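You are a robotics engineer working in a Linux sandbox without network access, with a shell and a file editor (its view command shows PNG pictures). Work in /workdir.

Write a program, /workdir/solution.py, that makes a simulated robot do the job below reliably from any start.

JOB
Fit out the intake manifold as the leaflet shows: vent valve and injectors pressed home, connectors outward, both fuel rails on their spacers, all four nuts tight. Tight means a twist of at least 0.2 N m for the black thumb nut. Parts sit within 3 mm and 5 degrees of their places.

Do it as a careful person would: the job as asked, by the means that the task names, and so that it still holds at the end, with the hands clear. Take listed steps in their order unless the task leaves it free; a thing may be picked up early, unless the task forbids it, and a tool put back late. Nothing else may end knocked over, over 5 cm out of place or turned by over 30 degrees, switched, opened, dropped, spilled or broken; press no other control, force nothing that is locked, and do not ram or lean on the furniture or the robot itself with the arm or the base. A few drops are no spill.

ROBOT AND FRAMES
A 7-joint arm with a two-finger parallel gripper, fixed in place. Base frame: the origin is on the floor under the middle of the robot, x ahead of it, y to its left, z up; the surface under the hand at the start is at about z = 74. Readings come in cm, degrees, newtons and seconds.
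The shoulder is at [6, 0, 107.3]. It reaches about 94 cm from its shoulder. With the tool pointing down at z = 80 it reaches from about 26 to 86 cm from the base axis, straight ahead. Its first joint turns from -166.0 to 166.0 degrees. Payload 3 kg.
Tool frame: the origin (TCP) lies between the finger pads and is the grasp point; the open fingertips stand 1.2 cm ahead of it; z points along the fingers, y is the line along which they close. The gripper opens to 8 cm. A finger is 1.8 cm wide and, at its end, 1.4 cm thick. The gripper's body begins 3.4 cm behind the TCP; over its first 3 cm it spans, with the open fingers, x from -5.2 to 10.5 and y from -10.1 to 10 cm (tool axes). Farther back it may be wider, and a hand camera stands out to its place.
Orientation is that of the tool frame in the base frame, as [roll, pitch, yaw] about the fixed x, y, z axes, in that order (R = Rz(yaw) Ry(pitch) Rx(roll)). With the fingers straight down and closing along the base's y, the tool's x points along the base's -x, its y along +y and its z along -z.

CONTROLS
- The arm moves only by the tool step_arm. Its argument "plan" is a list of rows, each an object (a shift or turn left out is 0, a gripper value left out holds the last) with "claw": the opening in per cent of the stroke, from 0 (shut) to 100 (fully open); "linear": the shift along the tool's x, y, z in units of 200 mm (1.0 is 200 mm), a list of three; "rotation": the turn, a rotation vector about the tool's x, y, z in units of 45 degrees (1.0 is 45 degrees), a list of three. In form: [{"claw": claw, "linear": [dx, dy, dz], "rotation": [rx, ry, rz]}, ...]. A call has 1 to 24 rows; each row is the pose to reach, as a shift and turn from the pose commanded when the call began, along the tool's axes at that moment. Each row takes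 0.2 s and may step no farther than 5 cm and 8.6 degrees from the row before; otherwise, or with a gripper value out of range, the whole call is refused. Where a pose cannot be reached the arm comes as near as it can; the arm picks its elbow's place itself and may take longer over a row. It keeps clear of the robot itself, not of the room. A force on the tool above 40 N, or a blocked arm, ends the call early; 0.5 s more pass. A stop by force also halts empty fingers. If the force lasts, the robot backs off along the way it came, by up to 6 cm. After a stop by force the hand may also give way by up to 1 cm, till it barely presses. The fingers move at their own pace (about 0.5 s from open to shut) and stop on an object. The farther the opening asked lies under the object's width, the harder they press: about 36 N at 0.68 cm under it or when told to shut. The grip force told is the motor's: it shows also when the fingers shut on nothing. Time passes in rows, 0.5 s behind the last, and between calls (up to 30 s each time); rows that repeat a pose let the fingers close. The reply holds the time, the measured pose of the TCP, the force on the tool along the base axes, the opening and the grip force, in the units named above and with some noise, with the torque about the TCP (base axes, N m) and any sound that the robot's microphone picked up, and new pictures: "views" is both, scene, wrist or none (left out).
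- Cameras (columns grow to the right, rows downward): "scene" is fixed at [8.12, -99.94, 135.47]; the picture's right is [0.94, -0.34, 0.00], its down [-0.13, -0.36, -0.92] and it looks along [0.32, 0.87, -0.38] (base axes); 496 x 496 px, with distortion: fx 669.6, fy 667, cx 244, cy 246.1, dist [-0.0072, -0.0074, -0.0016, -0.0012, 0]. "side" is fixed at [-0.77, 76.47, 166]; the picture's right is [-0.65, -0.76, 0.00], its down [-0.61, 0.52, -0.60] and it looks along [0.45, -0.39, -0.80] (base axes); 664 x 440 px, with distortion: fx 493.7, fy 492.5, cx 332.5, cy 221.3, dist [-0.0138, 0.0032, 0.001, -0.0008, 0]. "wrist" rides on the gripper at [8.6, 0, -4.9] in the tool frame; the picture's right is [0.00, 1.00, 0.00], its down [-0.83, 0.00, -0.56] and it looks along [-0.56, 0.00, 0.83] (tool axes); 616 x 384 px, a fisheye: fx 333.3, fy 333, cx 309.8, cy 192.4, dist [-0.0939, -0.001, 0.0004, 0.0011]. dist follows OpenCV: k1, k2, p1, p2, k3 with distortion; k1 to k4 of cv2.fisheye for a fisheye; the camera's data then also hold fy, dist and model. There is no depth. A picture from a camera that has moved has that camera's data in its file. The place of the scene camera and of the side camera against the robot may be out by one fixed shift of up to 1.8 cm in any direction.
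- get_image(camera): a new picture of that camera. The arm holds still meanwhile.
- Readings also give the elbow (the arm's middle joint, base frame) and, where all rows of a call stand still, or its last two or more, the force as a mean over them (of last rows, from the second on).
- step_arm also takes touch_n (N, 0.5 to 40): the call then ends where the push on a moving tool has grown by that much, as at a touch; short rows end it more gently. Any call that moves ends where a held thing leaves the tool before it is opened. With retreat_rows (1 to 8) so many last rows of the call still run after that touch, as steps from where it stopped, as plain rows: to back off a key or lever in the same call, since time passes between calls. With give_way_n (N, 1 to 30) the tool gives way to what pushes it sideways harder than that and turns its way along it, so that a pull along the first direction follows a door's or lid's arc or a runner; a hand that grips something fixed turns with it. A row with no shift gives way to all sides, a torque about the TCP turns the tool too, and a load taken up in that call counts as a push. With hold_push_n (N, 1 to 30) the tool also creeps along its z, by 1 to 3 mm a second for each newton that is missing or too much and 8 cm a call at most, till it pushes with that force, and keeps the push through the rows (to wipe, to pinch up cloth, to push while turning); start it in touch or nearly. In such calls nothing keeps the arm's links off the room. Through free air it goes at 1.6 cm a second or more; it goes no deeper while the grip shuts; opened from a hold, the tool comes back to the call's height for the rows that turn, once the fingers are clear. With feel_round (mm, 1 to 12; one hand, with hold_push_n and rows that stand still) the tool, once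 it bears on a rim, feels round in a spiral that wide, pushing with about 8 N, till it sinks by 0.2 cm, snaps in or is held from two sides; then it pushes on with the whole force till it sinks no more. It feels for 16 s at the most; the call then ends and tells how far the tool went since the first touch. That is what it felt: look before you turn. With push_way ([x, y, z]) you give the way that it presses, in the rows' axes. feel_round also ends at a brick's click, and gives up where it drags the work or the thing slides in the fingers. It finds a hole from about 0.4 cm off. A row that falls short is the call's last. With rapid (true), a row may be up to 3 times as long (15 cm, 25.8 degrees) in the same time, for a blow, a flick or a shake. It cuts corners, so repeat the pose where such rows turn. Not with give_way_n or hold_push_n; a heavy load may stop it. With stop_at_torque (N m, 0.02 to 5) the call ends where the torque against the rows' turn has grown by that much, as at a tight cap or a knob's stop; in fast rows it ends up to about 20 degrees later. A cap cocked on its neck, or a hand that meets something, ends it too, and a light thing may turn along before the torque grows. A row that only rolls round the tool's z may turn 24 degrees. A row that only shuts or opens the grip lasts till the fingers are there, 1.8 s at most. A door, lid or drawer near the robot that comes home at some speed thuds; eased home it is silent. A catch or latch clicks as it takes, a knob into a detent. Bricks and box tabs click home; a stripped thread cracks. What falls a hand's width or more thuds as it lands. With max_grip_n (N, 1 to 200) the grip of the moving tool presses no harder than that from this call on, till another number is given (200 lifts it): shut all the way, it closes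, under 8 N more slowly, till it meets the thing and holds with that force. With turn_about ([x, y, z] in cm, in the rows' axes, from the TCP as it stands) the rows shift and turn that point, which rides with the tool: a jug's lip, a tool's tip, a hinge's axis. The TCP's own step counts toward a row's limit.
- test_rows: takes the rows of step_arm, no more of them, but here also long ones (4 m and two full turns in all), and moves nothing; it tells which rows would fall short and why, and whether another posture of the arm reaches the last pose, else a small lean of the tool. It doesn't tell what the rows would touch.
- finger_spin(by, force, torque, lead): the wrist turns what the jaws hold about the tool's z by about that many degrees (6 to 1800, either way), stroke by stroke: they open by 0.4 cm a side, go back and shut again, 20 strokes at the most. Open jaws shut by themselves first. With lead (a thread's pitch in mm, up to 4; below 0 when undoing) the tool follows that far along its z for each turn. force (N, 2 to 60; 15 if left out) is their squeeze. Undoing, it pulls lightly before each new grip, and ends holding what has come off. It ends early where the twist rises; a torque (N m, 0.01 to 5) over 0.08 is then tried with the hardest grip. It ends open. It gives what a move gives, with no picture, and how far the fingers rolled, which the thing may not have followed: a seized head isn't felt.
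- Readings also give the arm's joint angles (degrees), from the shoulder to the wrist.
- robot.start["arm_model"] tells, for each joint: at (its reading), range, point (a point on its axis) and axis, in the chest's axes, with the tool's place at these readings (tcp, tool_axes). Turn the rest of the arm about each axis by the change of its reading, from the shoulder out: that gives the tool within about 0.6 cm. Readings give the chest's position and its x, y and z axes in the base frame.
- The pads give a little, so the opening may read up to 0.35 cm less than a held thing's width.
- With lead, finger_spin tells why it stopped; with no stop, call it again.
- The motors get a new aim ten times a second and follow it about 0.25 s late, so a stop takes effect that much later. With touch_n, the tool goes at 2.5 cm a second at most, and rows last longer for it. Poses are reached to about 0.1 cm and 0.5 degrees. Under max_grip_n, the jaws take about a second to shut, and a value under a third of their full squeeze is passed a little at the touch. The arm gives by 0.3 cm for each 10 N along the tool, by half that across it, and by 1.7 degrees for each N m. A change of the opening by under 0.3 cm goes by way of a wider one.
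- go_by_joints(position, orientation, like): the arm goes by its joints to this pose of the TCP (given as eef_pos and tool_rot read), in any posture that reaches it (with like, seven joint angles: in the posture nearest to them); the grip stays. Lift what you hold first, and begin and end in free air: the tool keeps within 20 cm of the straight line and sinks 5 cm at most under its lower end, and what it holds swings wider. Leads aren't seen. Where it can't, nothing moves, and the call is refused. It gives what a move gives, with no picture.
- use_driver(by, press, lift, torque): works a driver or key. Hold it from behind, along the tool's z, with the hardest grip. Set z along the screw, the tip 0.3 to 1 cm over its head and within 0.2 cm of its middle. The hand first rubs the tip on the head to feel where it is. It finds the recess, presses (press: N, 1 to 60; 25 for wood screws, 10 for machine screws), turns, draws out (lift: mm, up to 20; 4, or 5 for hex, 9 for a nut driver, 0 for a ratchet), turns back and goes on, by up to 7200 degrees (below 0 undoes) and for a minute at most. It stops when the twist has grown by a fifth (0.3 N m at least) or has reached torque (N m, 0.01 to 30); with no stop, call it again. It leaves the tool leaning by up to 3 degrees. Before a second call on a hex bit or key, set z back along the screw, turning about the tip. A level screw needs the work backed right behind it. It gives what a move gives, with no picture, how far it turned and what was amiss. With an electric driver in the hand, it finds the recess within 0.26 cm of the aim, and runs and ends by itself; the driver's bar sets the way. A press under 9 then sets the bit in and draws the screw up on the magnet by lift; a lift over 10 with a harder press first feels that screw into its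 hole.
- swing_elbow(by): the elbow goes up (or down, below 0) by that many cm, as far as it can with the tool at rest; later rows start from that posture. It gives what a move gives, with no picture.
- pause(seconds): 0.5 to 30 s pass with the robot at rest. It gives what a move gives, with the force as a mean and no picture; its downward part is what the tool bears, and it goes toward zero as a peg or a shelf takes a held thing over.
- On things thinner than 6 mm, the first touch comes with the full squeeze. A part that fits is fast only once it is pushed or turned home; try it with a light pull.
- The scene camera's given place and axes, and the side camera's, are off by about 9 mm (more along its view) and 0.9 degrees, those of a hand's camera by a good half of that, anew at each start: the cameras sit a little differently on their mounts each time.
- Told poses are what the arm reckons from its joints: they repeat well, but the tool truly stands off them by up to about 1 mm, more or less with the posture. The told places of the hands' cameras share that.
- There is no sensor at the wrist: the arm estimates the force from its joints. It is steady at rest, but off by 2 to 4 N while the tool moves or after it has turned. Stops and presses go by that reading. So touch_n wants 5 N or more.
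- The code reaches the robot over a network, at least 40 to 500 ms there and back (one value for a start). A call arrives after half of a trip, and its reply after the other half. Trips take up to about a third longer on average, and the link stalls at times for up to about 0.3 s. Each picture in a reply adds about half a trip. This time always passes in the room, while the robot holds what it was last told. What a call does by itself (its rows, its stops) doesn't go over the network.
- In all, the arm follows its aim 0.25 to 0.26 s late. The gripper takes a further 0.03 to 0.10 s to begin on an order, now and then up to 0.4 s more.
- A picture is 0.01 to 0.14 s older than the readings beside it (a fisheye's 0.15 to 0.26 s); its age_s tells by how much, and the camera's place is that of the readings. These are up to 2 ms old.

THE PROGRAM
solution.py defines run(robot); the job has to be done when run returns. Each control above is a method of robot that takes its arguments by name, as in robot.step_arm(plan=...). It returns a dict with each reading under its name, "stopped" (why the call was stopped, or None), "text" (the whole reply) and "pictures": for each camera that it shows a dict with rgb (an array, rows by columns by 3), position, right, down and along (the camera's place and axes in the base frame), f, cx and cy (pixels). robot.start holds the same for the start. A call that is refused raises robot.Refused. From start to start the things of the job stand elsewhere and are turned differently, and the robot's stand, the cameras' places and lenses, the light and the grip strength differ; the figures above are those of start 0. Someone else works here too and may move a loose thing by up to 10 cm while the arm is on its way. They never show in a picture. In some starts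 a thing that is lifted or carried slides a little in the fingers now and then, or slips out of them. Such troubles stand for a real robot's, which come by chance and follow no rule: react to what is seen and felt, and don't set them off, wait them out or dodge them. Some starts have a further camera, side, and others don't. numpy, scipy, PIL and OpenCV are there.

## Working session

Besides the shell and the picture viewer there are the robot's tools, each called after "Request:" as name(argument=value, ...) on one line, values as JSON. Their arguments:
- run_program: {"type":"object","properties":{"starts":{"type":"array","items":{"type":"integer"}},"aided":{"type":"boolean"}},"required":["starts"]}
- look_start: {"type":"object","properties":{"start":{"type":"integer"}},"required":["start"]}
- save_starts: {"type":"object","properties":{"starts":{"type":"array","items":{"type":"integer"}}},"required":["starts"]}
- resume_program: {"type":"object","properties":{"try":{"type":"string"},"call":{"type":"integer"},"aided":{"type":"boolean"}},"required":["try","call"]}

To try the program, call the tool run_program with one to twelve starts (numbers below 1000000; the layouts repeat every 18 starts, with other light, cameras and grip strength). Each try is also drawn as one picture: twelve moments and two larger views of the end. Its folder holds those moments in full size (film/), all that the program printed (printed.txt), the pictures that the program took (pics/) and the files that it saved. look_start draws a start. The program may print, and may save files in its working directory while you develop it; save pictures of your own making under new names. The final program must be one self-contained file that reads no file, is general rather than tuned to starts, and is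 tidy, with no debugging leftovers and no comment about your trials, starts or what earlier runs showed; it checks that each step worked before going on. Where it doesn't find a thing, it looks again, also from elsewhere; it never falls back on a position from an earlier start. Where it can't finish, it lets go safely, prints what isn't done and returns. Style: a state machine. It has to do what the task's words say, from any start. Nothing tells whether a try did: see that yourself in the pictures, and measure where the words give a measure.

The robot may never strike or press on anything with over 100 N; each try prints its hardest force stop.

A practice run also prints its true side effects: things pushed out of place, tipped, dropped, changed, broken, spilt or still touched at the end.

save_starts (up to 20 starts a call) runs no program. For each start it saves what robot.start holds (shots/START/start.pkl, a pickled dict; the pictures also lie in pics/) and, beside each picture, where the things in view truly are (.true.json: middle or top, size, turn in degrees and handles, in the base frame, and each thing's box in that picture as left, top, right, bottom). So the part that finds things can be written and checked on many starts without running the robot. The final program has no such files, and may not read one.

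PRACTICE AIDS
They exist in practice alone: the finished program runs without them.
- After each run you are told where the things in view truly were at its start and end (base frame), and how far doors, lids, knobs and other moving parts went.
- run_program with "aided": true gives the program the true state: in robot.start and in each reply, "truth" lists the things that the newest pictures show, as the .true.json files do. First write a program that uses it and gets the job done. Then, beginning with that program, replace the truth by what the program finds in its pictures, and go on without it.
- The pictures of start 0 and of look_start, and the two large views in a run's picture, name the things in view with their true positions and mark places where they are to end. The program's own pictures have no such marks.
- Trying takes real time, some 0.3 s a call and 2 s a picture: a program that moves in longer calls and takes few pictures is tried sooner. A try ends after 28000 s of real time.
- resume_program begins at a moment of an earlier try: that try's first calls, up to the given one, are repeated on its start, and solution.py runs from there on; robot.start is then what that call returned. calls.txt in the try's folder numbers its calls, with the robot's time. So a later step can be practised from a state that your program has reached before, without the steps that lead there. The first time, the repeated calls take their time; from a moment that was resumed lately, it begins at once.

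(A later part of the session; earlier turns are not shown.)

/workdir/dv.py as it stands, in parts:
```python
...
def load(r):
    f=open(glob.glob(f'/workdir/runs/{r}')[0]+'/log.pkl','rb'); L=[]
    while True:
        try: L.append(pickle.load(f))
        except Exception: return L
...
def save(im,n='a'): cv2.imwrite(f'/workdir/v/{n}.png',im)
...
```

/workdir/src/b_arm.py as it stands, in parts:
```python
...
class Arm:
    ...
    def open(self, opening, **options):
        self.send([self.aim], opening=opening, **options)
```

View /workdir/tmp/sr.png

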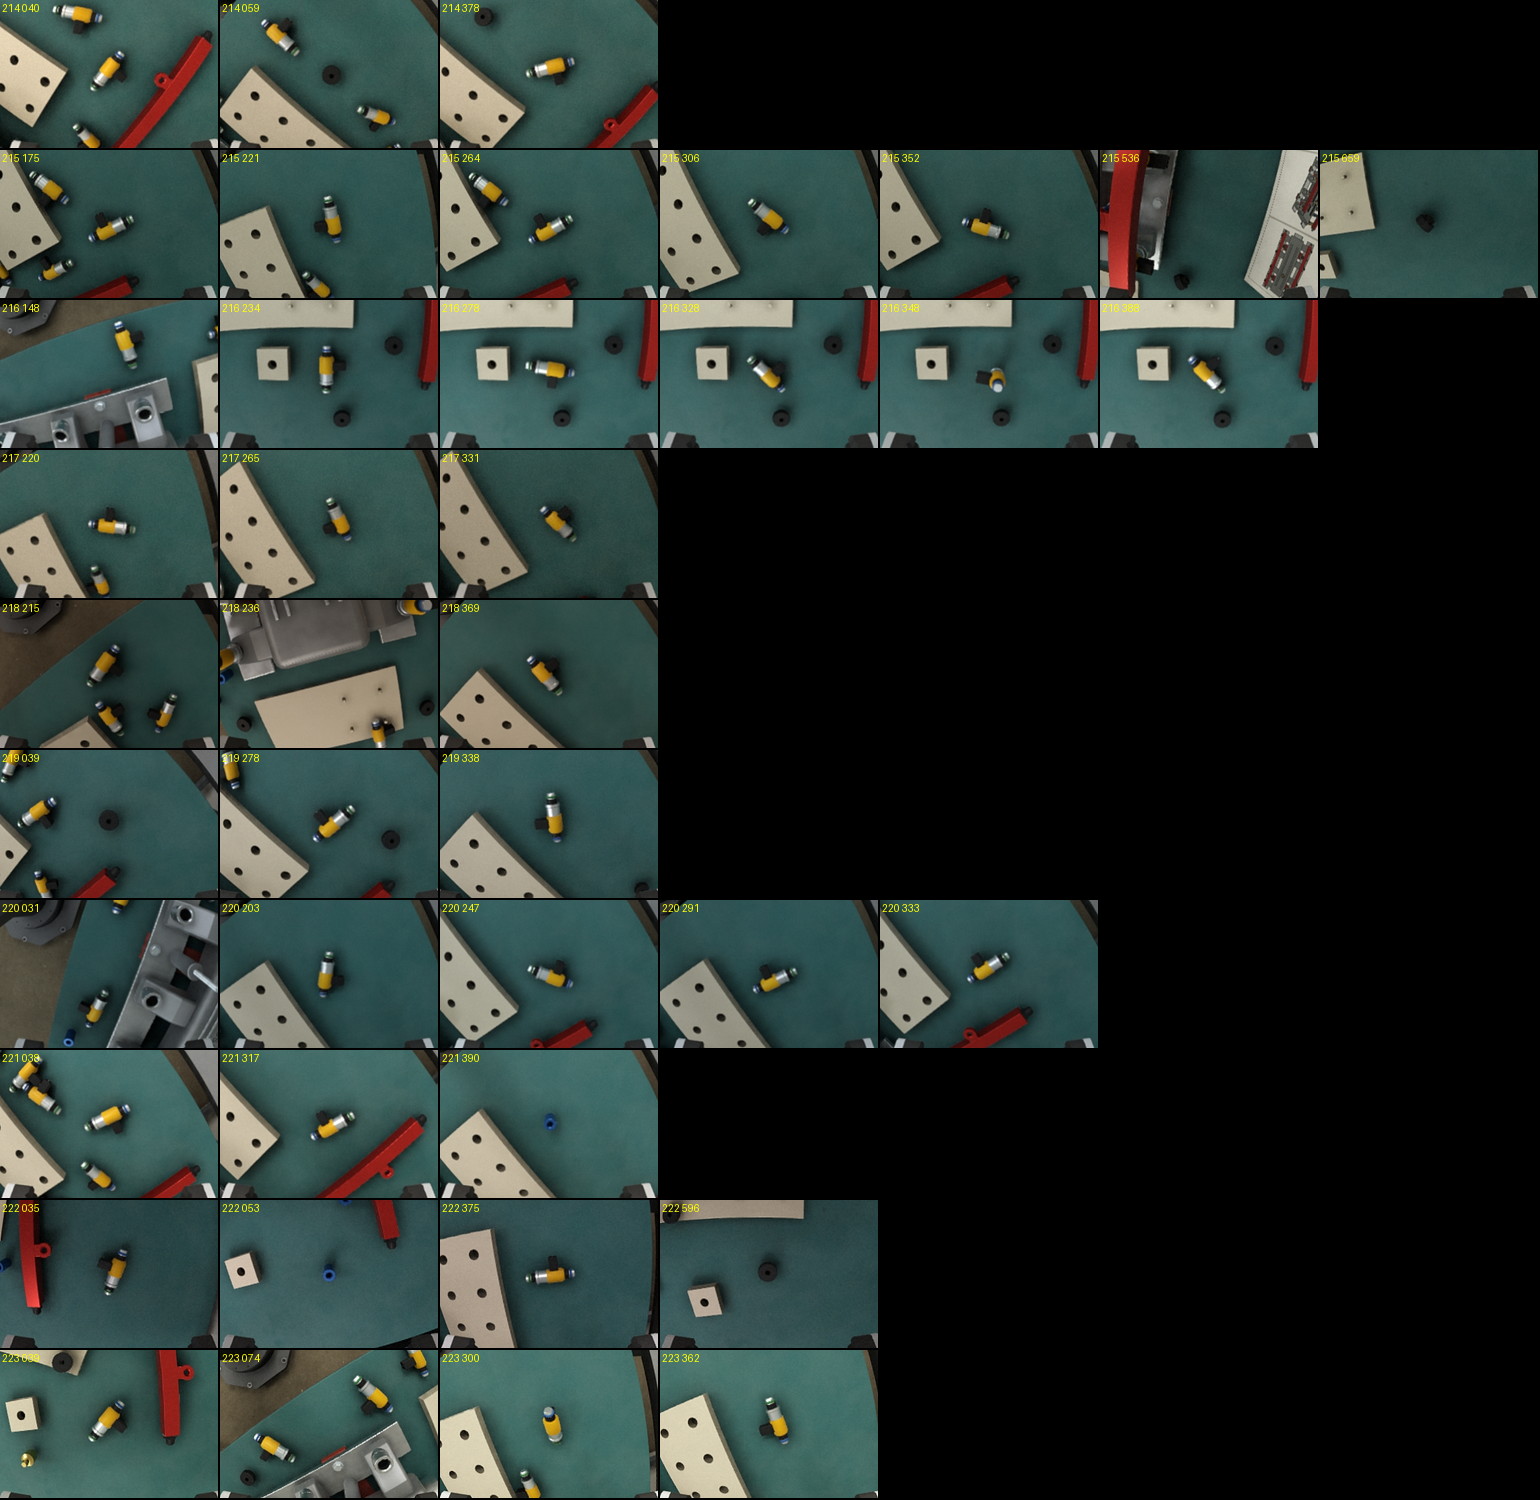

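```bash
cd /workdir; cat > q5.py <<'E'
import glob,json,numpy as np
from PIL import Image, ImageDraw
ev=[('039_start215',536),('039_start216',148),('040_start218',215),('040_start218',236),('040_start220',31),('040_start223',74)]
M=Image.new('RGB',(3*400,len(ev)*250))
for r,(d,n) in enumerate(ev):
    fs=sorted(glob.glob(f'runs/{d}/pics/*_wrist.png'),key=lambda f:int(f.split('/')[-1].split('_')[0]))
    ns=[int(f.split('/')[-1][:3]) for f in fs]; i=ns.index(n); print(d,ns[i-3:i+3])
    for c,f in enumerate(fs[i-1:i+2]):
        im=Image.open(f).resize((398,248),Image.LANCZOS).point(lambda v:255*(v/255)**0.75)
        ImageDraw.Draw(im).text((2,2),d[-3:]+' '+f.split('/')[-1][:3],fill='yellow')
        M.paste(im,(c*400,r*250))
M.save('tmp/sr.png')
E
python3 q5.py
```

```text
039_start215 [522, 524, 525, 536, 538, 539]
039_start216 [135, 137, 138, 148, 150, 153]
040_start218 [201, 203, 204, 215, 218, 219]
040_start218 [218, 219, 231, 236, 239, 240]
040_start220 [19, 21, 22, 31, 34, 35]
040_start223 [68, 69, 71, 74, 76, 77]
```

View /workdir/tmp/sr.png

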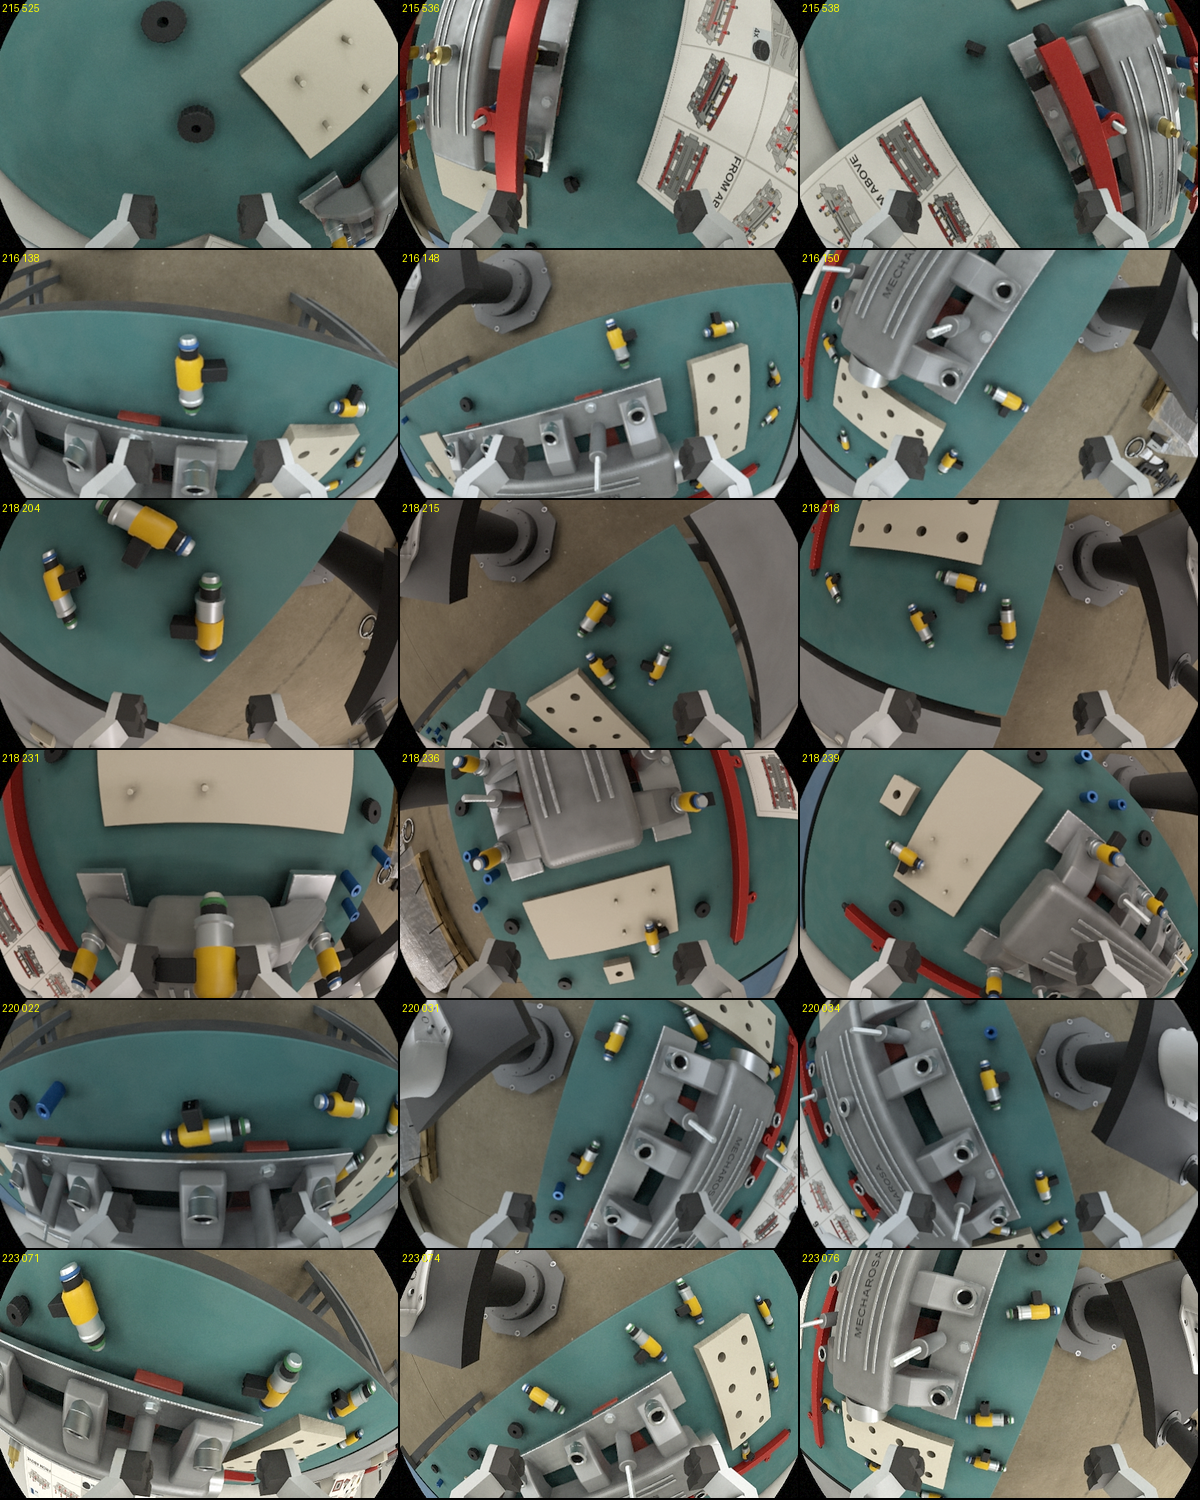

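```bash
cd /workdir; cat > q6.py <<'E'
import glob,json,numpy as np
from PIL import Image, ImageDraw
ds=sorted(glob.glob('runs/039_start2*')+glob.glob('runs/040_start2*'))
M=Image.new('RGB',(6*220,3*220))
for r,d in enumerate(ds):
    fs=sorted(glob.glob(d+'/pics/*_wrist.json'),key=lambda f:int(f.split('/')[-1].split('_')[0]))
    best=None
    for f in fs:
        j=json.load(open(f)); a=np.array(j['along']); t=np.array(j['position'])+19*a
        if abs(t[2]-85.28)<0.25 and a[2]>-0.8:
            c=np.array(Image.open(f[:-4]+'png'))[180:205,298:322,:3].reshape(-1,3).mean(0)
            if c[1]>1.25*c[2] and c[1]>0.65*c[0]: best=f
    if best:
        im=Image.open(best[:-4]+'png').crop((255,130,365,240)).resize((218,218),Image.LANCZOS)
        ImageDraw.Draw(im).text((2,2),d[-3:]+' '+best.split('/')[-1][:3],fill='red')
        M.paste(im,(r%6*220,r//6*220))
M.save('tmp/sr.png')
E
python3 q6.py; cmp solution.py tmp/final_v1.py && cmp solution.py runs/040_start223/solution.py && echo same; grep -n "open(\|pickle\|truth\|#dev\|note(\|print(" solution.py | grep -v "arm.open\|def open"; head -20 solution.py
```

```text
same
2074:        print("Not done: " + ", ".join(f"{n} x {name}" for name, n in undone.items()) if undone else "The manifold is fitted out.")
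"""Fits out the intake manifold: vent valve, injectors, spacers, fuel rails, thumb nuts.

Lengths are in cm and forces in newtons. A state machine (see Job) takes one part at a
time through finding, picking, righting, fitting and checking, by the wrist camera.
"""
import collections
import contextlib
import enum
import functools
import itertools
import re

import cv2
import numpy as np
from scipy.ndimage import maximum_filter
from scipy.optimize import least_squares
from scipy.spatial.transform import Rotation

# --------------------------------------------------------------------------- geometry
```

View /workdir/tmp/sr.png

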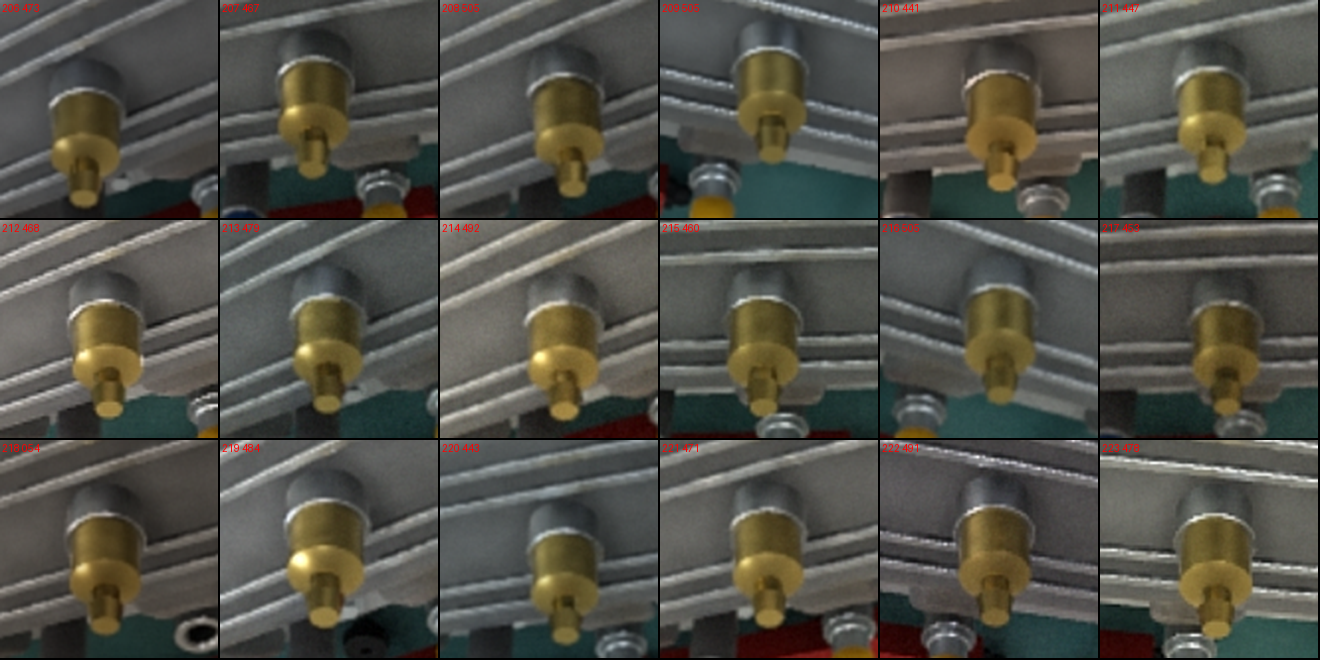

